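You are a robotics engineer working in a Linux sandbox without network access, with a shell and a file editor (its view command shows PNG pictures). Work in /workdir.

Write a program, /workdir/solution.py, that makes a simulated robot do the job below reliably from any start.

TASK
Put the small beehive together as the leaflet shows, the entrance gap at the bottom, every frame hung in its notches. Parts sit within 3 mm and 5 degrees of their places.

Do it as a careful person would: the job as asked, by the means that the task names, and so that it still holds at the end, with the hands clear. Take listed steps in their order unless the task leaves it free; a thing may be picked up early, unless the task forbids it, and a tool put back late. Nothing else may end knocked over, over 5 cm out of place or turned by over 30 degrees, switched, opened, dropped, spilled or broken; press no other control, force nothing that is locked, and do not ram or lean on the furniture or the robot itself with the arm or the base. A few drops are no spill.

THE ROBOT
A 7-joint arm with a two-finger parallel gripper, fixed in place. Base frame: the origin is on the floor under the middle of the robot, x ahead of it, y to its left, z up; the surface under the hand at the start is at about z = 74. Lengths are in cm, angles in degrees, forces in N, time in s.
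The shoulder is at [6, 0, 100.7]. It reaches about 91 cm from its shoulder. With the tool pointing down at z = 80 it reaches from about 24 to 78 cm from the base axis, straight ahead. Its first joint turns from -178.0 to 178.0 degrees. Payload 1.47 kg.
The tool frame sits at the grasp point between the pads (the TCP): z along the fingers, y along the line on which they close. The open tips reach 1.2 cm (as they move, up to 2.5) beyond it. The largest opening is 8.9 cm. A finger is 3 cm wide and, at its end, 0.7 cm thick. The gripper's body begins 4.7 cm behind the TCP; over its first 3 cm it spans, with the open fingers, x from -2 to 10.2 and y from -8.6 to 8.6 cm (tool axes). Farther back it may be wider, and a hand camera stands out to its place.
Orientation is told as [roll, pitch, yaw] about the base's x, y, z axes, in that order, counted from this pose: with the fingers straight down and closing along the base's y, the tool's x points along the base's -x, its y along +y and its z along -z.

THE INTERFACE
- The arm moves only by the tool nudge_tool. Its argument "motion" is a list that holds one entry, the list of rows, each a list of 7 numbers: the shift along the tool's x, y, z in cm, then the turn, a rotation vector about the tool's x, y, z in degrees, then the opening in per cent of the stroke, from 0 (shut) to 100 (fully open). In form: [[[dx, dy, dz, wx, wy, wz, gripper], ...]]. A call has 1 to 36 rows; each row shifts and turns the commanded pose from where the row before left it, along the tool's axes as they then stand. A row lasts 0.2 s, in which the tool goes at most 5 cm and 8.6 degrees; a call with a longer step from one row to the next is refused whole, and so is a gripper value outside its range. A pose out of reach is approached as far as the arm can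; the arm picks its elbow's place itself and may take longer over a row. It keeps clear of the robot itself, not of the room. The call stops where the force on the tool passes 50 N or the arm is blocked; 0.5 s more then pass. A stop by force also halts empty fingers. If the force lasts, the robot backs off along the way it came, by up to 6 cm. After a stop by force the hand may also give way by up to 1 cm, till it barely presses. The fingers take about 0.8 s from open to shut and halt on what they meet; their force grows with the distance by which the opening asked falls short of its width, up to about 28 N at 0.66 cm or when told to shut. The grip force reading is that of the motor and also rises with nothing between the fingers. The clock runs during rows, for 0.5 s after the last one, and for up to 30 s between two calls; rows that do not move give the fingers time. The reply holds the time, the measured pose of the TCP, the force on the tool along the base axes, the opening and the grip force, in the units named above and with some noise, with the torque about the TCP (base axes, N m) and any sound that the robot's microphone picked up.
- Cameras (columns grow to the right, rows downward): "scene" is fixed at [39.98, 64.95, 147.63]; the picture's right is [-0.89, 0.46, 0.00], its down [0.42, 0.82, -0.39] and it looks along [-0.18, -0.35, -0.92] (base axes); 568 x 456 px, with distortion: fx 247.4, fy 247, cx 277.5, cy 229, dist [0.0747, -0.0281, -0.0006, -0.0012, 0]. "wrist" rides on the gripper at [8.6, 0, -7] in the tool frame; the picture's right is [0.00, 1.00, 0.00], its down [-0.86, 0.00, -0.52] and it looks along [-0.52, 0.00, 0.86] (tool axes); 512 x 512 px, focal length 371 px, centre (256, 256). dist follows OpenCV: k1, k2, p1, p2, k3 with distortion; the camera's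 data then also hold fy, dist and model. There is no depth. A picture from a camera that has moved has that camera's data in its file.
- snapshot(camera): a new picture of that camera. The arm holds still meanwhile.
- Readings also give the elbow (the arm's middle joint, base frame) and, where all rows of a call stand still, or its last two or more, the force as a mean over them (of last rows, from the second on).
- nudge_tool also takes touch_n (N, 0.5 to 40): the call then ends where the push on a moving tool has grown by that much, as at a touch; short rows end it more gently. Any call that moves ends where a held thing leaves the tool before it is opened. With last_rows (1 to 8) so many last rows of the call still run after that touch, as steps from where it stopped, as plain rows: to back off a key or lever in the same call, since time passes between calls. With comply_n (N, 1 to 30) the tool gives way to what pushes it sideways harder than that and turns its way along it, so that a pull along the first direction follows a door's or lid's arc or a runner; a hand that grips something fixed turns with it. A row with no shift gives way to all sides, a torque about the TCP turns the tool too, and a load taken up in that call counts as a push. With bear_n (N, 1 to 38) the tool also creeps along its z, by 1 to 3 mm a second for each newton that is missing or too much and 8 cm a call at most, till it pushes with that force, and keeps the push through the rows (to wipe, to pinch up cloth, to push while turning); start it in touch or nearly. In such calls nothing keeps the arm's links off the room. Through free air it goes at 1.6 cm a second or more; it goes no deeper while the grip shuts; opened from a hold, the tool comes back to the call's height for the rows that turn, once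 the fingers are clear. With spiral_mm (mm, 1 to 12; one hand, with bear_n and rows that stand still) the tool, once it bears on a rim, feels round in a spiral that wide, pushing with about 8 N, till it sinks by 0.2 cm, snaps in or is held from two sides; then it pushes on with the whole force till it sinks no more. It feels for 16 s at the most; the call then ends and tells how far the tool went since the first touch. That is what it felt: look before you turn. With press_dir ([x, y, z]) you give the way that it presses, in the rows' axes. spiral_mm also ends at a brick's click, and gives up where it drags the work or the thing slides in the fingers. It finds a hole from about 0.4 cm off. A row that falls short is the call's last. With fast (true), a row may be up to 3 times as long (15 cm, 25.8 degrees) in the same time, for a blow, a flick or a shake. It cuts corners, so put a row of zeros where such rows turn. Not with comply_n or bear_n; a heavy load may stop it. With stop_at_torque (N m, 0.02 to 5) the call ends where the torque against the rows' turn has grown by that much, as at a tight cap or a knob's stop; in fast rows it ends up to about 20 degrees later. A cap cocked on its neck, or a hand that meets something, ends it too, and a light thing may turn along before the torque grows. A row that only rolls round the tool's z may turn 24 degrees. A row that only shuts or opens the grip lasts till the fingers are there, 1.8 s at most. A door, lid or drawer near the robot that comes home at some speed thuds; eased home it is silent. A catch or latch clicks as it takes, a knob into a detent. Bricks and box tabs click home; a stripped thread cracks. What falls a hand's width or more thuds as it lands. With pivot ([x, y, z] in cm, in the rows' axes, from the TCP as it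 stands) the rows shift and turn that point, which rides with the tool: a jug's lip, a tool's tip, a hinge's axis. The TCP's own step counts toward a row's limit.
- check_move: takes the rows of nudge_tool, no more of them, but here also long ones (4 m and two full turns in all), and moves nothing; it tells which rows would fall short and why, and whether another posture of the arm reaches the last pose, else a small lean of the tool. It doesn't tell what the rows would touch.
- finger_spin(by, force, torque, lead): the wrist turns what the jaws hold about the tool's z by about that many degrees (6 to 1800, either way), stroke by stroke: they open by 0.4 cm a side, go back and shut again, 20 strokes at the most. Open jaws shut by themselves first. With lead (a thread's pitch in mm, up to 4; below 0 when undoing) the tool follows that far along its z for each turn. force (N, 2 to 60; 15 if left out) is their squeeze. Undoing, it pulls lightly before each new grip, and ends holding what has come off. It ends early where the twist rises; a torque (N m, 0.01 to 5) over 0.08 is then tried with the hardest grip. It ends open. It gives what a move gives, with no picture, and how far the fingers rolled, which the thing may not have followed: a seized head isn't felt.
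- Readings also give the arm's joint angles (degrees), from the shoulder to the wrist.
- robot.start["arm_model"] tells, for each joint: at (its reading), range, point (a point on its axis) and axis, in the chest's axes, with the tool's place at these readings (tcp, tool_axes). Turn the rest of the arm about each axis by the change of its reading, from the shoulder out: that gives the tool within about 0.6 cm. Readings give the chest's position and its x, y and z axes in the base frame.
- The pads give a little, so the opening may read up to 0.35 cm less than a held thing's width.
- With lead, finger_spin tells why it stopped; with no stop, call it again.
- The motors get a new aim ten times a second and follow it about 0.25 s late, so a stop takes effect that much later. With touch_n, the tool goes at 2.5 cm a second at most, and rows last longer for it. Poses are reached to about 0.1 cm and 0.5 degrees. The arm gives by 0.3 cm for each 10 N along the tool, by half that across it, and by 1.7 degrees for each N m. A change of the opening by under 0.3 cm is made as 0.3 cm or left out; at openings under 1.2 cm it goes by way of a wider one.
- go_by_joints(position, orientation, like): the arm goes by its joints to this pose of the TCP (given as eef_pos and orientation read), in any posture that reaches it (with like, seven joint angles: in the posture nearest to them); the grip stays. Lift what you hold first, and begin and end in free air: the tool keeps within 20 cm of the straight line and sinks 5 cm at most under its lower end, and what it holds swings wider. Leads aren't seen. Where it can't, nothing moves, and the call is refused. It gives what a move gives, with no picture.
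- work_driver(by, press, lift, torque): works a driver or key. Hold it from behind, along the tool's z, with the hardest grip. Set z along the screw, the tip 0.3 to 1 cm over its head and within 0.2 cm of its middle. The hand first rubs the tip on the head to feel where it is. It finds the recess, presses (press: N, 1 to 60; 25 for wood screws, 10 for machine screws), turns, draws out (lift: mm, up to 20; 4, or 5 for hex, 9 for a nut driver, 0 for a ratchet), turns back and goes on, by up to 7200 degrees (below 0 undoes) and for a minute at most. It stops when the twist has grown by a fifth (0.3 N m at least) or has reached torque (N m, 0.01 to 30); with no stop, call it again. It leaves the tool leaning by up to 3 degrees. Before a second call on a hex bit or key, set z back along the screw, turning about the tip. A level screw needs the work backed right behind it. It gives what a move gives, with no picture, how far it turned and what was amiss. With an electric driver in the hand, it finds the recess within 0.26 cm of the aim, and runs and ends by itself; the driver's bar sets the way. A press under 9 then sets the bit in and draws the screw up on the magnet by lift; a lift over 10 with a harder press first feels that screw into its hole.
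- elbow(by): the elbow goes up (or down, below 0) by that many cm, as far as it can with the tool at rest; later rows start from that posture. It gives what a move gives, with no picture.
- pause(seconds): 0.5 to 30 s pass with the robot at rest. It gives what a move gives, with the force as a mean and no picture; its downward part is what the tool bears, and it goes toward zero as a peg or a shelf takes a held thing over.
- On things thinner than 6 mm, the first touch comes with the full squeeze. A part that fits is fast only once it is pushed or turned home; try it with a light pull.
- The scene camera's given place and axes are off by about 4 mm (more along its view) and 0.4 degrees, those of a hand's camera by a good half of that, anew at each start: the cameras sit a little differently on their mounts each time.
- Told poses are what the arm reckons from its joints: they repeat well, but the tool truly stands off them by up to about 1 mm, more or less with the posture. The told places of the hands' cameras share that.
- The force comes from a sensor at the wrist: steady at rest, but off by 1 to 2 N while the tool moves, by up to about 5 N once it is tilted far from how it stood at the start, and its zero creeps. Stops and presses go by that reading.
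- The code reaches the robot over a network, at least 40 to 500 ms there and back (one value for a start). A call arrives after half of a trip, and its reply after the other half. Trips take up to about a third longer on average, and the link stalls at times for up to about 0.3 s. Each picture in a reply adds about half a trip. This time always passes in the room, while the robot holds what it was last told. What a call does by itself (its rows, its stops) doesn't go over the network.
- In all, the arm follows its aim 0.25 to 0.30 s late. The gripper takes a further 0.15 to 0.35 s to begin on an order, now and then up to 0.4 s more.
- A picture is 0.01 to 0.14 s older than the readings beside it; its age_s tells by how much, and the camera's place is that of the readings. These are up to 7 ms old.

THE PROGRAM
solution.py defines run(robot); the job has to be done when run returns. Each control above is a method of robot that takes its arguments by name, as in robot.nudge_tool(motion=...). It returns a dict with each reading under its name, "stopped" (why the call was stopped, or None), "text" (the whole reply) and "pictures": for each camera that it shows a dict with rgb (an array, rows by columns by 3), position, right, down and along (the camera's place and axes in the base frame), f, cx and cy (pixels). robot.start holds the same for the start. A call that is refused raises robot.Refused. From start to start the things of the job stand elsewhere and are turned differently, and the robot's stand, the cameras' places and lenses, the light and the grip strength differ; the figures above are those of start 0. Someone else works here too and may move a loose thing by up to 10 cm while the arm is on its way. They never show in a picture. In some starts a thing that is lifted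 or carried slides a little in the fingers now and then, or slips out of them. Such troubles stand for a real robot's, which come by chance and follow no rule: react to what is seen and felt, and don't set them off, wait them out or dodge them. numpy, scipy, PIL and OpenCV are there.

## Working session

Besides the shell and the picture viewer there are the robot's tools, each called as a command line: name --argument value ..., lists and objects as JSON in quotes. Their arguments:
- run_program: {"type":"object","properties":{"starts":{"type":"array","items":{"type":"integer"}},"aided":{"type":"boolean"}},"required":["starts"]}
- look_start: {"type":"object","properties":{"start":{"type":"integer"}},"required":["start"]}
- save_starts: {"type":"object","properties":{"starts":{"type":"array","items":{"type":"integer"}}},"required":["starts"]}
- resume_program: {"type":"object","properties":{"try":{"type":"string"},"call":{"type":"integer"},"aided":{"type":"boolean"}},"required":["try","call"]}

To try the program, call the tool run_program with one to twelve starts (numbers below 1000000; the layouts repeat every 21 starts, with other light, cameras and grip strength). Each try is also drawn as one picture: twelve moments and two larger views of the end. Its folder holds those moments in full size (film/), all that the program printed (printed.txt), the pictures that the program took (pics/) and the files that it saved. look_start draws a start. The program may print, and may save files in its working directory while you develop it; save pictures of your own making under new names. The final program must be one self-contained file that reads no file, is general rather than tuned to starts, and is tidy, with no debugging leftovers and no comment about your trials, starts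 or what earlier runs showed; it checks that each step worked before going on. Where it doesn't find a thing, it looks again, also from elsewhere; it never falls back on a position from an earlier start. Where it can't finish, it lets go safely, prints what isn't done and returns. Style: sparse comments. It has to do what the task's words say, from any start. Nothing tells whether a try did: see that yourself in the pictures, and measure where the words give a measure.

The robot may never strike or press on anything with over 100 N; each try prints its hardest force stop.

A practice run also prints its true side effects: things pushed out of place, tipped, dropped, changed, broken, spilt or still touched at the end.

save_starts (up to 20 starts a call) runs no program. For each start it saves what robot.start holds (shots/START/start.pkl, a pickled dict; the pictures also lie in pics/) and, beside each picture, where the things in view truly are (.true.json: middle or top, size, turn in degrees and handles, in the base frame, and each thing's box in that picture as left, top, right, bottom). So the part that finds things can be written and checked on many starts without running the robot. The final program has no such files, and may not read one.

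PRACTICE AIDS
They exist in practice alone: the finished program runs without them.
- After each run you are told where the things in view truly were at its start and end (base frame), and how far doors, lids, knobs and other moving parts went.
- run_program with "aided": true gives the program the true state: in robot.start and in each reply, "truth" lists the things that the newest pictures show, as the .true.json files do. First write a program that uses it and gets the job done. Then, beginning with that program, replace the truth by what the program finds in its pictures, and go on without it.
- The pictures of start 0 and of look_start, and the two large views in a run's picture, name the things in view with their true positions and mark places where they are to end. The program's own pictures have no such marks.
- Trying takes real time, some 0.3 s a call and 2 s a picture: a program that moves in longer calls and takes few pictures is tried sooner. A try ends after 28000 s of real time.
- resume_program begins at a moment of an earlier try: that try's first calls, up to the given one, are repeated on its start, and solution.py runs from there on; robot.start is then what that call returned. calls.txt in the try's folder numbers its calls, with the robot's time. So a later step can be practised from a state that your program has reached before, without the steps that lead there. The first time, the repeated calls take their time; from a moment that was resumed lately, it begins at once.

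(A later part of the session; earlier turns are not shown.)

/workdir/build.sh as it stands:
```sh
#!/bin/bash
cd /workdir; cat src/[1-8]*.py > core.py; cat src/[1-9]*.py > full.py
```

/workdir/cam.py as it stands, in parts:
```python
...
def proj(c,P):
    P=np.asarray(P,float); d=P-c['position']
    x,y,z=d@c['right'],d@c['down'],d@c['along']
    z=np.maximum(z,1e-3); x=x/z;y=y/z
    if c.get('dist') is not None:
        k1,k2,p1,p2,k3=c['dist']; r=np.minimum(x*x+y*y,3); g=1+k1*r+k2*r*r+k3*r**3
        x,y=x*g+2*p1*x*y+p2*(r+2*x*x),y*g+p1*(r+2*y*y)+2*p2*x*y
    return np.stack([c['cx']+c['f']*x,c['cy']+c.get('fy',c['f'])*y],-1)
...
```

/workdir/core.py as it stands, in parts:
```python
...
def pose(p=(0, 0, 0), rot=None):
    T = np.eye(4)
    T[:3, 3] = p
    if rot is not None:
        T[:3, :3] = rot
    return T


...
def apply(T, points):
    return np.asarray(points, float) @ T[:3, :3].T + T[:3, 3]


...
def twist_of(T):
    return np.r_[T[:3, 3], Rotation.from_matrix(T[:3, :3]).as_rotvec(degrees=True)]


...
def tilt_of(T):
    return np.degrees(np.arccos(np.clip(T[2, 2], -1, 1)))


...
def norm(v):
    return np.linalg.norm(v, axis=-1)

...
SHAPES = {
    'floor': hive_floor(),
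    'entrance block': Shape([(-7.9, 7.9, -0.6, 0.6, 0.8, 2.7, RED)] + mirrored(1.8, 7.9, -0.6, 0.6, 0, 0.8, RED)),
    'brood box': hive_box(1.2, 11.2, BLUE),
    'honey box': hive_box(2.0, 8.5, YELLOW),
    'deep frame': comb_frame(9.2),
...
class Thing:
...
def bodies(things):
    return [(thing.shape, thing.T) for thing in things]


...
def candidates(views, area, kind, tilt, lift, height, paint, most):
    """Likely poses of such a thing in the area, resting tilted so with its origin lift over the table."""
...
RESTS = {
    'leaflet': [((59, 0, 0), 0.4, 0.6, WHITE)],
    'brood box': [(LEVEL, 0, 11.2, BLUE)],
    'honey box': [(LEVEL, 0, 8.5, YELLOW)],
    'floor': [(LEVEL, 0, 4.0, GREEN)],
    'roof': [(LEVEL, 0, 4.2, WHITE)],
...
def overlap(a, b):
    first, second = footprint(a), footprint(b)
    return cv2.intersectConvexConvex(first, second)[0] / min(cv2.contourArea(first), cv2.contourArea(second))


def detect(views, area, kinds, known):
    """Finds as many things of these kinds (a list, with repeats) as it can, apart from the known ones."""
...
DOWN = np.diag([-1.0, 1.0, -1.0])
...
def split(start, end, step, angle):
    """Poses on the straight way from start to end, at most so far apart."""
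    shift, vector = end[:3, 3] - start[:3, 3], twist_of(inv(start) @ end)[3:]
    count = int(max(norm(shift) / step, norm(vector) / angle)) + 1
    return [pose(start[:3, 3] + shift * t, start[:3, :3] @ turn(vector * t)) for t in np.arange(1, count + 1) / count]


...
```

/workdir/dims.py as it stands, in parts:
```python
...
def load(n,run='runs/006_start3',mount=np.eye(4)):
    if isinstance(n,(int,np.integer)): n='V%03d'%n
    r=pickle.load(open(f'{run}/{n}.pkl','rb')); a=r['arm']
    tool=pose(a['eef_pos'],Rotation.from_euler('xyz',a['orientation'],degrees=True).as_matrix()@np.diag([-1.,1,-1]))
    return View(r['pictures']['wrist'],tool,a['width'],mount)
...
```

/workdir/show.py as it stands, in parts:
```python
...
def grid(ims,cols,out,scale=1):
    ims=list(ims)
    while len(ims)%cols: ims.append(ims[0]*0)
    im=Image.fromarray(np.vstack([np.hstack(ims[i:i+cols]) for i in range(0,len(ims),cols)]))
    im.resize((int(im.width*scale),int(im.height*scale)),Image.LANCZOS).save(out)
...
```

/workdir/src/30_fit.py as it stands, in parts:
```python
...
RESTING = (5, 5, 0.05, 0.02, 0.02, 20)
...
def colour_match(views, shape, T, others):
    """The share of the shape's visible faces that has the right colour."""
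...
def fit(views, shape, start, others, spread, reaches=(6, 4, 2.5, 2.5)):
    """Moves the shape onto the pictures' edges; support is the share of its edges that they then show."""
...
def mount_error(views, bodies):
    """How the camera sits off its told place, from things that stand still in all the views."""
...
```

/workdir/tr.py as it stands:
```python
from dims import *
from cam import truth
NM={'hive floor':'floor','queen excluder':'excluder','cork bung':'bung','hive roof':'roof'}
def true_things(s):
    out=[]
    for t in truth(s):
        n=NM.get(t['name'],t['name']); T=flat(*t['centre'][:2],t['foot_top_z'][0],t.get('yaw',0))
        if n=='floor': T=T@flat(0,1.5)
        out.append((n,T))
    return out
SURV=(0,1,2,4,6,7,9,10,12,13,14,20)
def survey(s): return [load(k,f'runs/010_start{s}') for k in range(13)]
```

run_program --starts '[3,5,8,11,15,16,17,18,19]'

```text
start 3: the program ran to its end; ended at 70 s after 51 calls; force stops 0; side effects: none; picture: runs/011_start3/film.png
truly, at the start (base frame, cm): hive floor middle [46.5, -11.7, 76.0], turned -93.0 degrees; entrance block middle [32.3, -16.3, 75.4], turned -103.0 degrees; brood box middle [59.5, 9.5, 79.6], turned -90.0 degrees; deep frame middle [40.3, 18.8, 79.2], turned -96.0 degrees; deep frame middle [39.9, 15.4, 79.2], turned -96.0 degrees; deep frame middle [39.5, 12.1, 79.2], turned -96.0 degrees; deep frame middle [39.2, 8.7, 79.2], turned -96.0 degrees; deep frame middle [38.8, 5.3, 79.2], turned -96.0 degrees; queen excluder middle [42.4, 34.7, 74.5], turned 61.0 degrees; honey box middle [58.4, -35.9, 78.2], turned -89.0 degrees; shallow frame middle [41.7, -31.0, 77.4], turned -109.0 degrees; shallow frame middle [40.6, -34.2, 77.4], turned -109.0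 degrees; shallow frame middle [39.4, -37.5, 77.4], turned -109.0 degrees; shallow frame middle [38.3, -40.7, 77.4], turned -109.0 degrees; shallow frame middle [37.2, -43.9, 77.4], turned -109.0 degrees; crown board middle [39.6, -61.4, 74.5], turned -87.0 degrees
truly, at the end (base frame, cm): hive floor middle [46.5, -11.7, 76.0], turned -93.0 degrees; entrance block middle [32.3, -16.3, 75.4], turned -103.0 degrees; brood box middle [59.5, 9.5, 79.6], turned -90.0 degrees; deep frame middle [40.3, 18.8, 79.2], turned -96.0 degrees; deep frame middle [39.9, 15.4, 79.2], turned -96.0 degrees; deep frame middle [39.5, 12.1, 79.2], turned -96.0 degrees; deep frame middle [39.2, 8.7, 79.2], turned -96.0 degrees; deep frame middle [38.8, 5.3, 79.2], turned -96.0 degrees; queen excluder middle [42.4, 34.7, 74.5], turned 61.0 degrees; honey box middle [58.4, -35.9, 78.2], turned -89.0 degrees; shallow frame middle [41.7, -31.0, 77.4], turned -109.0 degrees; shallow frame middle [40.6, -34.2, 77.4], turned -109.0 degrees; shallow frame middle [39.4, -37.5, 77.4], turned -109.0 degrees; shallow frame middle [38.3, -40.7, 77.4], turned -109.0 degrees; shallow frame middle [37.2, -43.9, 77.4], turned -109.0 degrees; crown board middle [39.6, -61.4, 74.5], turned -87.0 degrees

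start 5: the program ran to its end; ended at 88 s after 50 calls; force stops 0; side effects: none; picture: runs/011_start5/film.png
truly, at the start (base frame, cm): hive floor middle [56.6, -16.4, 76.0], turned -88.0 degrees; entrance block middle [39.7, -21.9, 75.4], turned 101.0 degrees; brood box middle [64.8, 7.5, 79.6], turned -87.0 degrees; deep frame middle [37.0, 12.9, 79.2], turned -69.0 degrees; deep frame middle [38.2, 9.7, 79.2], turned -69.0 degrees; deep frame middle [39.4, 6.5, 79.2], turned -69.0 degrees; deep frame middle [40.7, 3.4, 79.2], turned -69.0 degrees; deep frame middle [41.9, 0.2, 79.2], turned -69.0 degrees; queen excluder middle [37.7, 30.2, 74.5], turned 80.0 degrees; honey box middle [62.3, -41.8, 78.2], turned 82.0 degrees; shallow frame middle [40.0, -33.2, 77.4], turned -92.0 degrees; shallow frame middle [39.9, -36.6, 77.4], turned -92.0 degrees; shallow frame middle [39.8, -40.0, 77.4], turned -92.0 degrees; shallow frame middle [39.7, -43.4, 77.4], turned -92.0 degrees; shallow frame middle [39.6, -46.8, 77.4], turned -92.0 degrees; crown board middle [40.3, -64.1, 74.5], turned 80.0 degrees
truly, at the end (base frame, cm): hive floor middle [56.6, -16.4, 76.0], turned -88.0 degrees; entrance block middle [39.7, -21.9, 75.4], turned 101.0 degrees; brood box middle [64.8, 7.5, 79.6], turned -87.0 degrees; deep frame middle [37.0, 12.9, 79.2], turned -69.0 degrees; deep frame middle [38.2, 9.7, 79.2], turned -69.0 degrees; deep frame middle [39.4, 6.5, 79.2], turned -69.0 degrees; deep frame middle [40.7, 3.4, 79.2], turned -69.0 degrees; deep frame middle [41.9, 0.2, 79.2], turned -69.0 degrees; queen excluder middle [37.7, 30.2, 74.5], turned 80.0 degrees; honey box middle [62.3, -41.8, 78.2], turned 82.0 degrees; shallow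 frame middle [40.0, -33.2, 77.4], turned -92.0 degrees; shallow frame middle [39.9, -36.6, 77.4], turned -92.0 degrees; shallow frame middle [39.8, -40.0, 77.4], turned -92.0 degrees; shallow frame middle [39.7, -43.4, 77.4], turned -92.0 degrees; shallow frame middle [39.6, -46.8, 77.4], turned -92.0 degrees; crown board middle [40.3, -64.1, 74.5], turned 80.0 degrees

start 8: the program ran to its end; ended at 79 s after 51 calls; force stops 0; side effects: none; picture: runs/011_start8/film.png
truly, at the start (base frame, cm): hive floor middle [61.1, -8.3, 76.0], turned 27.0 degrees; entrance block middle [42.6, -15.5, 75.4], turned -114.0 degrees; brood box middle [61.9, 18.2, 79.6], turned 170.0 degrees; deep frame middle [39.5, 13.4, 79.2], turned -88.0 degrees; deep frame middle [39.6, 10.0, 79.2], turned -88.0 degrees; deep frame middle [39.8, 6.6, 79.2], turned -88.0 degrees; deep frame middle [39.9, 3.2, 79.2], turned -88.0 degrees; deep frame middle [40.0, -0.2, 79.2], turned -88.0 degrees; queen excluder middle [39.3, 32.4, 74.5], turned 103.0 degrees; honey box middle [56.4, -33.0, 78.2], turned -91.0 degrees; shallow frame middle [38.8, -29.1, 77.4], turned -90.0 degrees; shallow frame middle [38.8, -32.5, 77.4], turned -90.0 degrees; shallow frame middle [38.8, -35.9, 77.4], turned -90.0 degrees; shallow frame middle [38.7, -39.3, 77.4], turned -90.0 degrees; shallow frame middle [38.7, -42.7, 77.4], turned -90.0 degrees; crown board middle [42.3, -57.8, 74.5], turned -62.0 degrees
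truly, at the end (base frame, cm): hive floor middle [61.1, -8.3, 76.0], turned 27.0 degrees; entrance block middle [42.6, -15.5, 75.4], turned -114.0 degrees; brood box middle [61.9, 18.2, 79.6], turned 170.0 degrees; deep frame middle [39.5, 13.4, 79.2], turned -88.0 degrees; deep frame middle [39.6, 10.0, 79.2], turned -88.0 degrees; deep frame middle [39.8, 6.6, 79.2], turned -88.0 degrees; deep frame middle [39.9, 3.2, 79.2], turned -88.0 degrees; deep frame middle [40.0, -0.2, 79.2], turned -88.0 degrees; queen excluder middle [39.3, 32.4, 74.5], turned 103.0 degrees; honey box middle [56.4, -33.0, 78.2], turned -91.0 degrees; shallow frame middle [38.8, -29.1, 77.4], turned -90.0 degrees; shallow frame middle [38.8, -32.5, 77.4], turned -90.0 degrees; shallow frame middle [38.8, -35.9, 77.4], turned -90.0 degrees; shallow frame middle [38.7, -39.3, 77.4], turned -90.0 degrees; shallow frame middle [38.7, -42.7, 77.4], turned -90.0 degrees; crown board middle [42.3, -57.8, 74.5], turned -62.0 degrees

start 11: the program ran to its end; ended at 93 s after 52 calls; force stops 0; side effects: none; picture: runs/011_start11/film.png
truly, at the start (base frame, cm): hive floor middle [51.6, -10.1, 76.0], turned -88.0 degrees; entrance block middle [36.5, -12.4, 75.4], turned 68.0 degrees; brood box middle [60.8, 15.0, 79.6], turned 167.0 degrees; deep frame middle [39.5, 16.3, 79.2], turned -90.0 degrees; deep frame middle [39.5, 12.9, 79.2], turned -90.0 degrees; deep frame middle [39.5, 9.5, 79.2], turned -90.0 degrees; deep frame middle [39.5, 6.1, 79.2], turned -90.0 degrees; deep frame middle [39.5, 2.7, 79.2], turned -90.0 degrees; queen excluder middle [40.0, 30.7, 74.5], turned -89.0 degrees; honey box middle [59.5, -32.2, 78.2], turned -90.0 degrees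; shallow frame middle [40.1, -30.2, 77.4], turned -96.0 degrees; shallow frame middle [39.7, -33.6, 77.4], turned -96.0 degrees; shallow frame middle [39.4, -37.0, 77.4], turned -96.0 degrees; shallow frame middle [39.0, -40.3, 77.4], turned -96.0 degrees; shallow frame middle [38.6, -43.7, 77.4], turned -96.0 degrees; crown board middle [41.6, -58.3, 74.5], turned -25.0 degrees
truly, at the end (base frame, cm): hive floor middle [51.6, -10.1, 76.0], turned -88.0 degrees; entrance block middle [36.5, -12.4, 75.4], turned 68.0 degrees; brood box middle [60.8, 15.0, 79.6], turned 167.0 degrees; deep frame middle [39.5, 16.3, 79.2], turned -90.0 degrees; deep frame middle [39.5, 12.9, 79.2], turned -90.0 degrees; deep frame middle [39.5, 9.5, 79.2], turned -90.0 degrees; deep frame middle [39.5, 6.1, 79.2], turned -90.0 degrees; deep frame middle [39.5, 2.7, 79.2], turned -90.0 degrees; queen excluder middle [40.0, 30.7, 74.5], turned -89.0 degrees; honey box middle [59.5, -32.2, 78.2], turned -90.0 degrees; shallow frame middle [40.1, -30.2, 77.4], turned -96.0 degrees; shallow frame middle [39.7, -33.6, 77.4], turned -96.0 degrees; shallow frame middle [39.4, -37.0, 77.4], turned -96.0 degrees; shallow frame middle [39.0, -40.3, 77.4], turned -96.0 degrees; shallow frame middle [38.6, -43.7, 77.4], turned -96.0 degrees; crown board middle [41.6, -58.3, 74.5], turned -25.0 degrees

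start 15: the program ran to its end; ended at 64 s after 51 calls; force stops 0; side effects: none; picture: runs/011_start15/film.png
truly, at the start (base frame, cm): hive floor middle [44.4, -14.8, 76.0], turned -175.0 degrees; entrance block middle [25.3, -16.4, 75.4], turned -93.0 degrees; brood box middle [56.9, 10.1, 79.6], turned 54.0 degrees; deep frame middle [33.7, 14.4, 79.2], turned -87.0 degrees; deep frame middle [33.8, 11.0, 79.2], turned -87.0 degrees; deep frame middle [34.0, 7.6, 79.2], turned -87.0 degrees; deep frame middle [34.2, 4.2, 79.2], turned -87.0 degrees; deep frame middle [34.3, 0.8, 79.2], turned -87.0 degrees; queen excluder middle [34.6, 36.0, 74.5], turned -7.0 degrees; honey box middle [56.8, -37.6, 78.2], turned -86.0 degrees; shallow frame middle [33.5, -29.2, 77.4], turned -95.0 degrees; shallow frame middle [33.2, -32.6, 77.4], turned -95.0 degrees; shallow frame middle [32.9, -36.0, 77.4], turned -95.0 degrees; shallow frame middle [32.7, -39.4, 77.4], turned -95.0 degrees; shallow frame middle [32.4, -42.8, 77.4], turned -95.0 degrees; crown board middle [34.4, -57.9, 74.5], turned -99.0 degrees
truly, at the end (base frame, cm): hive floor middle [44.4, -14.8, 76.0], turned -175.0 degrees; entrance block middle [25.3, -16.4, 75.4], turned -93.0 degrees; brood box middle [56.9, 10.1, 79.6], turned 54.0 degrees; deep frame middle [33.7, 14.4, 79.2], turned -87.0 degrees; deep frame middle [33.8, 11.0, 79.2], turned -87.0 degrees; deep frame middle [34.0, 7.6, 79.2], turned -87.0 degrees; deep frame middle [34.2, 4.2, 79.2], turned -87.0 degrees; deep frame middle [34.3, 0.8, 79.2], turned -87.0 degrees; queen excluder middle [34.6, 36.0, 74.5], turned -7.0 degrees; honey box middle [56.8, -37.6, 78.2], turned -86.0 degrees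; shallow frame middle [33.5, -29.2, 77.4], turned -95.0 degrees; shallow frame middle [33.2, -32.6, 77.4], turned -95.0 degrees; shallow frame middle [32.9, -36.0, 77.4], turned -95.0 degrees; shallow frame middle [32.7, -39.4, 77.4], turned -95.0 degrees; shallow frame middle [32.4, -42.8, 77.4], turned -95.0 degrees; crown board middle [34.4, -57.9, 74.5], turned -99.0 degrees

start 16: the program ran to its end; ended at 70 s after 52 calls; force stops 0; side effects: none; picture: runs/011_start16/film.png
truly, at the start (base frame, cm): hive floor middle [55.1, -18.8, 76.0], turned 2.0 degrees; entrance block middle [34.4, -21.9, 75.4], turned 21.0 degrees; brood box middle [52.1, 2.8, 79.6], turned -86.0 degrees; deep frame middle [32.9, 4.5, 79.2], turned -98.0 degrees; deep frame middle [32.4, 1.1, 79.2], turned -98.0 degrees; deep frame middle [31.9, -2.2, 79.2], turned -98.0 degrees; deep frame middle [31.4, -5.6, 79.2], turned -98.0 degrees; deep frame middle [30.9, -9.0, 79.2], turned -98.0 degrees; queen excluder middle [37.9, 29.5, 74.5], turned -103.0 degrees; honey box middle [52.3, -40.1, 78.2], turned -90.0 degrees; shallow frame middle [32.2, -33.1, 77.4], turned -89.0 degrees; shallow frame middle [32.3, -36.5, 77.4], turned -89.0 degrees; shallow frame middle [32.4, -39.9, 77.4], turned -89.0 degrees; shallow frame middle [32.4, -43.3, 77.4], turned -89.0 degrees; shallow frame middle [32.5, -46.7, 77.4], turned -89.0 degrees; crown board middle [34.5, -61.6, 74.5], turned -94.0 degrees
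truly, at the end (base frame, cm): hive floor middle [55.1, -18.8, 76.0], turned 2.0 degrees; entrance block middle [34.4, -21.9, 75.4], turned 21.0 degrees; brood box middle [52.1, 2.8, 79.6], turned -86.0 degrees; deep frame middle [32.9, 4.5, 79.2], turned -98.0 degrees; deep frame middle [32.4, 1.1, 79.2], turned -98.0 degrees; deep frame middle [31.9, -2.2, 79.2], turned -98.0 degrees; deep frame middle [31.4, -5.6, 79.2], turned -98.0 degrees; deep frame middle [30.9, -9.0, 79.2], turned -98.0 degrees; queen excluder middle [37.9, 29.5, 74.5], turned -103.0 degrees; honey box middle [52.3, -40.1, 78.2], turned -90.0 degrees; shallow frame middle [32.2, -33.1, 77.4], turned -89.0 degrees; shallow frame middle [32.3, -36.5, 77.4], turned -89.0 degrees; shallow frame middle [32.4, -39.9, 77.4], turned -89.0 degrees; shallow frame middle [32.4, -43.3, 77.4], turned -89.0 degrees; shallow frame middle [32.5, -46.7, 77.4], turned -89.0 degrees; crown board middle [34.5, -61.6, 74.5], turned -94.0 degrees

start 17: the program ran to its end; ended at 71 s after 51 calls; force stops 0; side effects: none; picture: runs/011_start17/film.png
truly, at the start (base frame, cm): hive floor middle [50.5, 36.8, 76.0], turned -38.0 degrees; entrance block middle [38.8, 29.7, 75.4], turned 140.0 degrees; brood box middle [39.4, 61.6, 79.6], turned -54.0 degrees; deep frame middle [20.9, 48.0, 79.2], turned -51.0 degrees; deep frame middle [23.1, 45.4, 79.2], turned -51.0 degrees; deep frame middle [25.3, 42.7, 79.2], turned -51.0 degrees; deep frame middle [27.4, 40.1, 79.2], turned -51.0 degrees; deep frame middle [29.6, 37.5, 79.2], turned -51.0 degrees; queen excluder middle [11.0, 65.0, 74.5], turned 34.0 degrees; honey box middle [74.2, 26.5, 78.2], turned -139.0 degrees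; shallow frame middle [50.3, 15.0, 77.4], turned -38.0 degrees; shallow frame middle [53.0, 12.9, 77.4], turned -38.0 degrees; shallow frame middle [55.6, 10.8, 77.4], turned -38.0 degrees; shallow frame middle [58.3, 8.7, 77.4], turned -38.0 degrees; shallow frame middle [61.0, 6.6, 77.4], turned -38.0 degrees; crown board middle [72.3, -3.8, 74.5], turned -37.0 degrees
truly, at the end (base frame, cm): hive floor middle [50.5, 36.8, 76.0], turned -38.0 degrees; entrance block middle [38.8, 29.7, 75.4], turned 140.0 degrees; brood box middle [39.4, 61.6, 79.6], turned -54.0 degrees; deep frame middle [20.9, 48.0, 79.2], turned -51.0 degrees; deep frame middle [23.1, 45.4, 79.2], turned -51.0 degrees; deep frame middle [25.3, 42.7, 79.2], turned -51.0 degrees; deep frame middle [27.4, 40.1, 79.2], turned -51.0 degrees; deep frame middle [29.6, 37.5, 79.2], turned -51.0 degrees; queen excluder middle [11.0, 65.0, 74.5], turned 34.0 degrees; honey box middle [74.2, 26.5, 78.2], turned -139.0 degrees; shallow frame middle [50.3, 15.0, 77.4], turned -38.0 degrees; shallow frame middle [53.0, 12.9, 77.4], turned -38.0 degrees; shallow frame middle [55.6, 10.8, 77.4], turned -38.0 degrees; shallow frame middle [58.3, 8.7, 77.4], turned -38.0 degrees; shallow frame middle [61.0, 6.6, 77.4], turned -38.0 degrees; crown board middle [72.3, -3.8, 74.5], turned -37.0 degrees

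start 18: the program ran to its end; ended at 72 s after 51 calls; force stops 0; side effects: none; picture: runs/011_start18/film.png
truly, at the start (base frame, cm): hive floor middle [52.1, 36.8, 76.0], turned -43.0 degrees; entrance block middle [36.6, 23.3, 75.4], turned -109.0 degrees; brood box middle [37.6, 58.0, 79.6], turned 121.0 degrees; deep frame middle [24.2, 41.8, 79.2], turned -71.0 degrees; deep frame middle [25.3, 38.6, 79.2], turned -71.0 degrees; deep frame middle [26.4, 35.4, 79.2], turned -71.0 degrees; deep frame middle [27.5, 32.2, 79.2], turned -71.0 degrees; deep frame middle [28.6, 28.9, 79.2], turned -71.0 degrees; queen excluder middle [7.5, 53.2, 74.5], turned 132.0 degrees; honey box middle [69.3, 20.5, 78.2], turned -38.0 degrees; shallow frame middle [52.5, 12.0, 77.4], turned -56.0 degrees; shallow frame middle [54.3, 9.1, 77.4], turned -56.0 degrees; shallow frame middle [56.2, 6.3, 77.4], turned -56.0 degrees; shallow frame middle [58.1, 3.5, 77.4], turned -56.0 degrees; shallow frame middle [60.0, 0.7, 77.4], turned -56.0 degrees; crown board middle [70.4, -11.6, 74.5], turned -43.0 degrees
truly, at the end (base frame, cm): hive floor middle [52.1, 36.8, 76.0], turned -43.0 degrees; entrance block middle [36.6, 23.3, 75.4], turned -109.0 degrees; brood box middle [37.6, 58.0, 79.6], turned 121.0 degrees; deep frame middle [28.6, 28.9, 79.2], turned -71.0 degrees; queen excluder middle [7.5, 53.2, 74.5], turned 132.0 degrees; honey box middle [69.3, 20.5, 78.2], turned -38.0 degrees; shallow frame middle [52.5, 12.0, 77.4], turned -56.0 degrees; shallow frame middle [54.3, 9.1, 77.4], turned -56.0 degrees; shallow frame middle [56.2, 6.3, 77.4], turned -56.0 degrees; shallow frame middle [58.1, 3.5, 77.4], turned -56.0 degrees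; shallow frame middle [60.0, 0.7, 77.4], turned -56.0 degrees; crown board middle [70.4, -11.6, 74.5], turned -43.0 degrees; hive roof middle [90.7, 7.3, 77.0], turned -59.0 degrees

start 19: the program ran to its end; ended at 81 s after 50 calls; force stops 0; side effects: none; picture: runs/011_start19/film.png
truly, at the start (base frame, cm): hive floor middle [45.9, 34.5, 76.0], turned -57.0 degrees; entrance block middle [30.7, 26.1, 75.4], turned -37.0 degrees; brood box middle [37.9, 59.4, 79.6], turned -40.0 degrees; deep frame middle [14.1, 46.2, 79.2], turned -41.0 degrees; deep frame middle [16.7, 44.0, 79.2], turned -41.0 degrees; deep frame middle [19.2, 41.8, 79.2], turned -41.0 degrees; deep frame middle [21.8, 39.5, 79.2], turned -41.0 degrees; deep frame middle [24.3, 37.3, 79.2], turned -41.0 degrees; queen excluder middle [5.9, 58.1, 74.5], turned -41.0 degrees; honey box middle [68.9, 24.0, 78.2], turned -128.0 degrees; shallow frame middle [48.3, 16.1, 77.4], turned -49.0 degrees; shallow frame middle [50.5, 13.5, 77.4], turned -49.0 degrees; shallow frame middle [52.7, 10.9, 77.4], turned -49.0 degrees; shallow frame middle [54.9, 8.3, 77.4], turned -49.0 degrees; shallow frame middle [57.1, 5.8, 77.4], turned -49.0 degrees; crown board middle [73.0, -4.7, 74.5], turned 147.0 degrees
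truly, at the end (base frame, cm): hive floor middle [45.9, 34.5, 76.0], turned -57.0 degrees; entrance block middle [30.7, 26.1, 75.4], turned -37.0 degrees; brood box middle [37.9, 59.4, 79.6], turned -40.0 degrees; deep frame middle [14.1, 46.2, 79.2], turned -41.0 degrees; deep frame middle [16.7, 44.0, 79.2], turned -41.0 degrees; deep frame middle [19.2, 41.8, 79.2], turned -41.0 degrees; deep frame middle [21.8, 39.5, 79.2], turned -41.0 degrees; deep frame middle [24.3, 37.3, 79.2], turned -41.0 degrees; queen excluder middle [5.9, 58.1, 74.5], turned -41.0 degrees; honey box middle [68.9, 24.0, 78.2], turned -128.0 degrees; shallow frame middle [48.3, 16.1, 77.4], turned -49.0 degrees; shallow frame middle [50.5, 13.5, 77.4], turned -49.0 degrees; shallow frame middle [52.7, 10.9, 77.4], turned -49.0 degrees; shallow frame middle [54.9, 8.3, 77.4], turned -49.0 degrees; shallow frame middle [57.1, 5.8, 77.4], turned -49.0 degrees; crown board middle [73.0, -4.7, 74.5], turned 147.0 degrees
```

```bash
cd /workdir; cat > t7.py <<'EOF'
from tr import *
from cam import proj
ims=[]
for s in (3,5,11,16,17,19):
  for k in (13,14):
    r=pickle.load(open(f'runs/011_start{s}/V{k:03d}.pkl','rb')); c=r['pictures']['scene']; a=r['arm']
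    tool=pose(a['eef_pos'],Rotation.from_euler('xyz',a['orientation'],degrees=True).as_matrix()@DOWN)
    im=cv2.resize(c['rgb'],None,fx=3,fy=3,interpolation=cv2.INTER_CUBIC)
    for b in ((-2,10.2,-6,6,-7.7,-4.7),(-4.5,4.5,-6,6,-25,-7.7)):
        C=np.array(list(itertools.product(b[:2],b[2:4],b[4:6]))); u=proj(c,apply(tool,C))*3
        for i in range(8):
            for j in range(i):
                if (C[i]!=C[j]).sum()==1: cv2.line(im,tuple(u[i].astype(int)),tuple(u[j].astype(int)),(255,0,255),1,cv2.LINE_AA)
    u=(proj(c,apply(tool,[2,0,-10]))*3).astype(int); im=np.pad(im,((600,600),(600,600),(0,0)))
    ims.append(im[u[1]+350:u[1]+850,u[0]+350:u[0]+850])
grid(ims,4,'v/a.png')
EOF
python t7.py; cat > t8.py <<'EOF'
from tr import *
core.VERB=1
KINDS=list(RESTS)+['deep frame','shallow frame']*4
for run in sys.argv[1:]:
    s=int(run.split('start')[1]); V=[load(k,run) for k in range(13)]; area=((-5,-75),(100,85))
    th=detect(V,area,KINDS,[]); print()
EOF
python t8.py runs/010_start{20,10}
```

```text
detect floor 1.5 [ 60.44 -18.54  74.45] -76.4
detect excluder 1.2 [48.59 23.45 74.55] 85.5
detect bung 1.19 [65.05 26.82 74.03] 0.0
detect leaflet 0.99 [ 75.78 -27.    75.11] -90.3
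detect brood box 0.92 [69.5   8.19 74.39] 101.8
detect shallow frame 0.87 [ 39.3  -48.    74.63] 105.0
detect honey box 0.85 [ 64.26 -42.54  74.38] 80.6
detect shallow frame 0.82 [ 37.66 -41.3   74.62] 104.3
detect shallow frame 0.82 [ 38.4  -44.48  74.62] 104.1
detect shallow frame 0.8 [ 40.94 -54.47  74.63] 104.3
detect shallow frame 0.77 [ 40.13 -51.2   74.64] 103.7
detect crown board 0.77 [ 39.81 -71.34  74.22] 90.2
detect roof 0.76 [ 61.22 -66.87  74.13] 5.5
detect deep frame 0.47 [40.72 -3.96 74.6 ] 101.0
detect entrance block 0.41 [ 37.3  -17.88  74.04] 150.2
detect deep frame 0.36 [37.77  9.6  74.64] 100.0
detect deep frame 0.29 [38.16  6.04 74.61] 101.6

detect shallow frame 1.48 [ 31.9 -37.9  74.6] 104.0
detect bung 1.36 [52.95 29.13 74.01] -0.0
detect crown board 1.34 [ 34.75 -69.65  74.04] 3.1
detect shallow frame 1.23 [ 33.51 -44.53  74.61] 103.0
detect shallow frame 1.19 [ 32.71 -41.26  74.6 ] 103.6
detect leaflet 1.07 [ 67.19 -31.9   74.32] -82.8
detect shallow frame 1.06 [ 34.34 -47.88  74.61] 103.5
detect entrance block 1.04 [ 59.34 -24.94  73.92] 94.6
detect excluder 1.04 [35.19 21.01 74.  ] 89.7
detect floor 0.95 [ 44.29 -21.16  74.25] -7.8
detect shallow frame 0.93 [ 35.08 -50.93  74.61] 103.6
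detect roof 0.88 [ 55.53 -69.29  73.98] 90.7
detect deep frame 0.81 [37.38 -4.36 74.58] 109.0
detect deep frame 0.76 [ 51.38 -38.04  73.99] 97.1
detect deep frame 0.7 [36.28 -1.17 74.6 ] 109.3
detect deep frame 0.65 [38.42 -7.35 74.62] 106.4
detect deep frame 0.6 [35.62  2.28 74.61] 109.2
detect brood box 0.46 [57.93  5.14 74.2 ] 110.6
```

View /workdir/v/a.png

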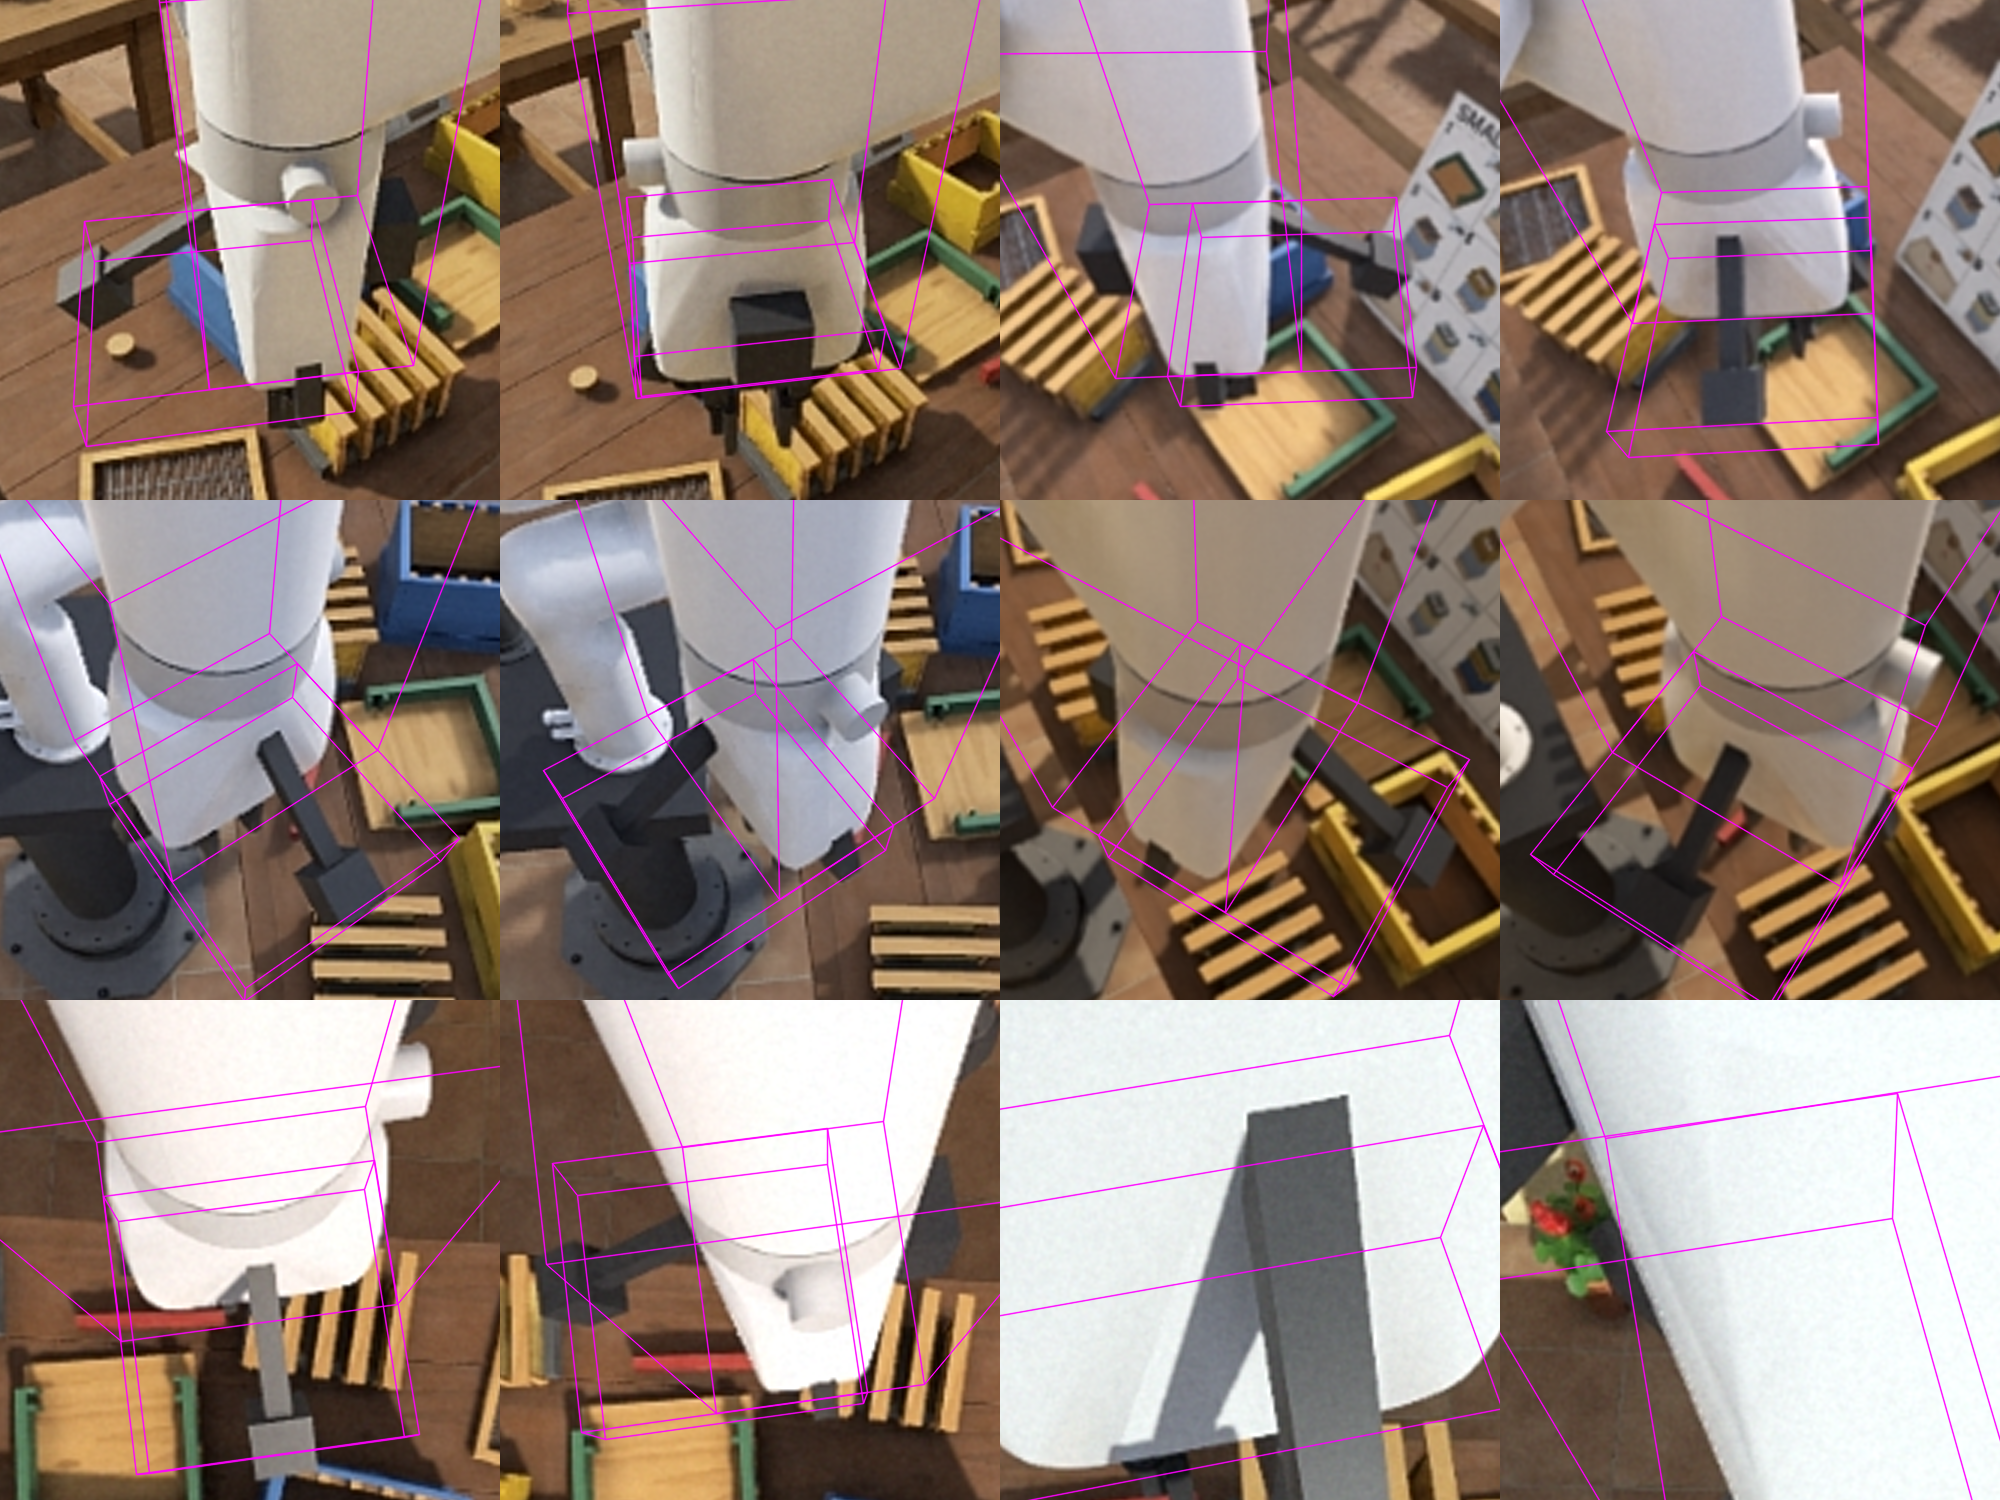

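```bash
cd /workdir; sed -i 's/^RESTING = .*/RESTING = (5, 5, 0.01, 0.01, 0.01, 20)/' src/30_fit.py; ./build.sh; cat > t6.py <<'EOF'
from tr import *
import time,glob
BIG=['leaflet','floor','brood box','honey box','roof','crown board','excluder']; SMALL=['entrance block','bung']+['deep frame','shallow frame']*5
for run in sys.argv[1:]:
    s=int(run.split('start')[1]); V=[load(k,run) for k in range(13)]; Tg=true_things(s); area=((-5,-75),(100,85))
    M=[]; core.LOG=lambda *a: M.append(a[2])
    t=time.time(); th=detect(V,area,BIG,[]); n1=len(th); m1=min(M); M.clear()
    e=mount_error(V,bodies([x for x in th if x.kind!='leaflet'])); t1=time.time()
    th+=detect(V,area,SMALL+[k for k in BIG if k not in [x.kind for x in th]],th); t2=time.time()
    S=[];D=[]
    for x in th:
        f=fit(V,x.shape,x.T,bodies([y for y in th if y is not x]),RESTING if x.kind!='leaflet' else (5,5,5,3,3,5)); x.T=f.T; S.append((round(f.support,2),x.kind))
        d=[norm(f.T[:3,3]-U[:3,3]) for n,U in Tg if n==x.kind]
        if d: D.append(min(d))
    L=[x for x in th if x.kind=='leaflet'][0]
    print(s,n1,len(th),'%.0f %.0fs'%(t1-t,t2-t1),twist_of(e).round(2),'merit',m1,min(M),'sup min %.2f %s'%min(S),'err max %.2f'%max(D),'leaflet z %.2f tilt %.1f'%(L.T[2,3],tilt_of(L.T)),flush=True)
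    pickle.dump([(x.kind,x.T) for x in th],open(f'lay/{s%21}.pkl','wb'))
EOF
export OMP_NUM_THREADS=1 OPENBLAS_NUM_THREADS=1; python t6.py runs/010_start* > a.txt & python t6.py runs/011_start* > b.txt; wait; cat a.txt b.txt
```

```text
0 7 19 10 9s [-0.07 -0.09 -0.72  0.24  0.18 -0.19] merit 0.43 1.24 sup min 0.67 honey box err max 0.68 leaflet z 74.57 tilt 59.9
1 7 19 10 8s [-0.08 -0.19  0.1  -0.2  -0.12 -0.  ] merit 0.82 0.81 sup min 0.64 shallow frame err max 0.18 leaflet z 74.46 tilt 60.2
10 7 19 10 8s [-0.12 -0.14  0.19 -0.04 -0.28  0.19] merit 0.43 1.14 sup min 0.90 honey box err max 0.08 leaflet z 74.57 tilt 60.1
12 7 19 10 9s [-0.    0.18  0.19  0.11  0.11 -0.04] merit 0.87 0.9 sup min 0.92 entrance block err max 0.18 leaflet z 74.59 tilt 60.0
13 7 19 10 8s [ 0.12  0.12 -0.02 -0.1   0.01 -0.26] merit 0.55 1.05 sup min 0.80 leaflet err max 0.09 leaflet z 73.95 tilt 56.5
14 7 19 11 9s [ 0.14  0.04  0.02 -0.16  0.1   0.02] merit 0.83 0.9 sup min 0.89 honey box err max 0.17 leaflet z 74.53 tilt 60.1
2 7 19 10 9s [-0.06 -0.08  0.11  0.03 -0.26  0.38] merit 0.51 0.87 sup min 0.82 bung err max 0.14 leaflet z 74.52 tilt 60.0
20 7 19 9 8s [0.06 0.14 0.45 0.31 0.05 0.02] merit 0.56 0.64 sup min 0.73 deep frame err max 0.29 leaflet z 74.49 tilt 60.5
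4 7 19 9 8s [-0.25 -0.15 -0.23 -0.12 -0.19 -0.05] merit 0.55 0.87 sup min 0.85 deep frame err max 0.08 leaflet z 74.49 tilt 60.3
6 6 18 9 10s [-0.02  0.16 -0.09 -0.11 -0.39  0.02] merit 0.59 0.65 sup min 0.70 deep frame err max 0.15 leaflet z 74.46 tilt 60.4
7 6 18 10 10s [-0.07  0.07  0.33  0.21 -0.24 -0.03] merit 0.48 1.1 sup min 0.90 deep frame err max 0.22 leaflet z 74.56 tilt 60.0
9 7 19 10 8s [-0.14  0.03 -0.21  0.12  0.04 -0.35] merit 0.65 0.97 sup min 0.82 shallow frame err max 0.21 leaflet z 74.48 tilt 60.5
11 7 19 10 9s [-0.06 -0.19  0.53  0.02  0.34 -0.05] merit 0.48 0.88 sup min 0.80 bung err max 0.17 leaflet z 74.57 tilt 60.1
15 7 19 10 9s [-0.01 -0.15  0.51 -0.15  0.19  0.17] merit 0.41 0.69 sup min 0.60 shallow frame err max 0.21 leaflet z 74.48 tilt 60.0
16 7 19 10 8s [ 0.01  0.02  0.56 -0.07 -0.09  0.17] merit 0.43 0.77 sup min 0.70 shallow frame err max 0.22 leaflet z 74.48 tilt 59.9
17 7 19 11 9s [ 0.01 -0.06  0.61  0.21  0.2   0.03] merit 0.37 0.82 sup min 0.68 shallow frame err max 0.17 leaflet z 74.53 tilt 60.0
18 7 19 11 9s [0.14 0.01 0.13 0.02 0.04 0.09] merit 0.88 0.75 sup min 0.62 shallow frame err max 0.16 leaflet z 74.52 tilt 60.1
19 7 19 11 9s [ 0.05  0.05  0.02 -0.07 -0.   -0.13] merit 1.02 0.73 sup min 0.67 shallow frame err max 0.17 leaflet z 74.49 tilt 60.2
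3 6 18 10 11s [-0.03  0.07  0.09 -0.03  0.21 -0.08] merit 0.79 0.91 sup min 0.86 shallow frame err max 0.18 leaflet z 74.44 tilt 60.1
5 7 19 10 8s [-0.12  0.09  0.05  0.01 -0.09 -0.12] merit 0.87 0.87 sup min 0.92 deep frame err max 0.39 leaflet z 74.45 tilt 60.5
8 7 19 9 8s [-0.24  0.23  0.01 -0.33  0.12 -0.12] merit 0.55 0.85 sup min 0.91 deep frame err max 0.13 leaflet z 74.50 tilt 60.4
```

```bash
cd /workdir; cat > t8.py <<'EOF'
from tr import *
BIG=['leaflet','floor','brood box','honey box','roof','crown board','excluder']
for run in sys.argv[1:]:
    s=int(run.split('start')[1]); V=[load(k,run) for k in range(13)]; area=((-5,-75),(100,85))
    have=[k for k,T in pickle.load(open(f'lay/{s}.pkl','rb'))]
    for kind in BIG:
        if kind not in have:
            for sc,T in candidates(V,area,kind,*RESTS[kind][0],3):
                f=fit(V,SHAPES[kind],T,[],RESTING); print(s,kind,sc,f.support,colour_match(V,SHAPES[kind],f.T,[]),f.T[:3,3],[ (k,round(overlap(Thing(k,U),Thing(kind,f.T)),2)) for k,U in pickle.load(open(f'lay/{s}.pkl','rb')) if overlap(Thing(k,U),Thing(kind,f.T))>0])
    
    grid([np.clip(v.rgb,0,255).astype(np.uint8) for v in V[4:10]],3,'v/a.png',.8)
EOF
python t8.py runs/011_start3 runs/010_start{7,6}
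```

```text
3 honey box 1.1074415 0.8635343919735956 0.49287046211353247 [ 58.53924495 -35.73121781  73.98802271] []
3 honey box 0.5051425 0.4887599111053074 0.41049320550717744 [ 58.5589005  -38.56711591  74.00613764] []
3 honey box 0.41027746 0.3748475963126922 0.08003619635335686 [59.55791148  9.62070941 73.99917162] [('brood box', 0.99)]
7 honey box 1.2227489 0.7178938728794758 0.4805836171238634 [71.55566959 19.69317287 74.01065138] []
7 honey box 0.4159232 0.2877957273800588 0.05144901232762294 [40.83472882 53.6254408  74.00110635] [('brood box', 0.94)]
7 honey box 0.3796699 0.3233008732068124 0.20870589152716007 [50.01446957 31.11498468 73.99949602] [('floor', 0.93)]
6 honey box 1.2405611 0.5270735216318361 0.4915838331447364 [74.83440195 22.54438119 74.00509444] []
6 honey box 0.49623817 0.2619636890459711 0.2190516351485709 [72.3991869  24.04463541 74.00067467] []
6 honey box 0.4775542 0.3717823920760707 0.055759256251228316 [34.6152064  53.6793576  73.99940395] [('brood box', 0.95)]
```

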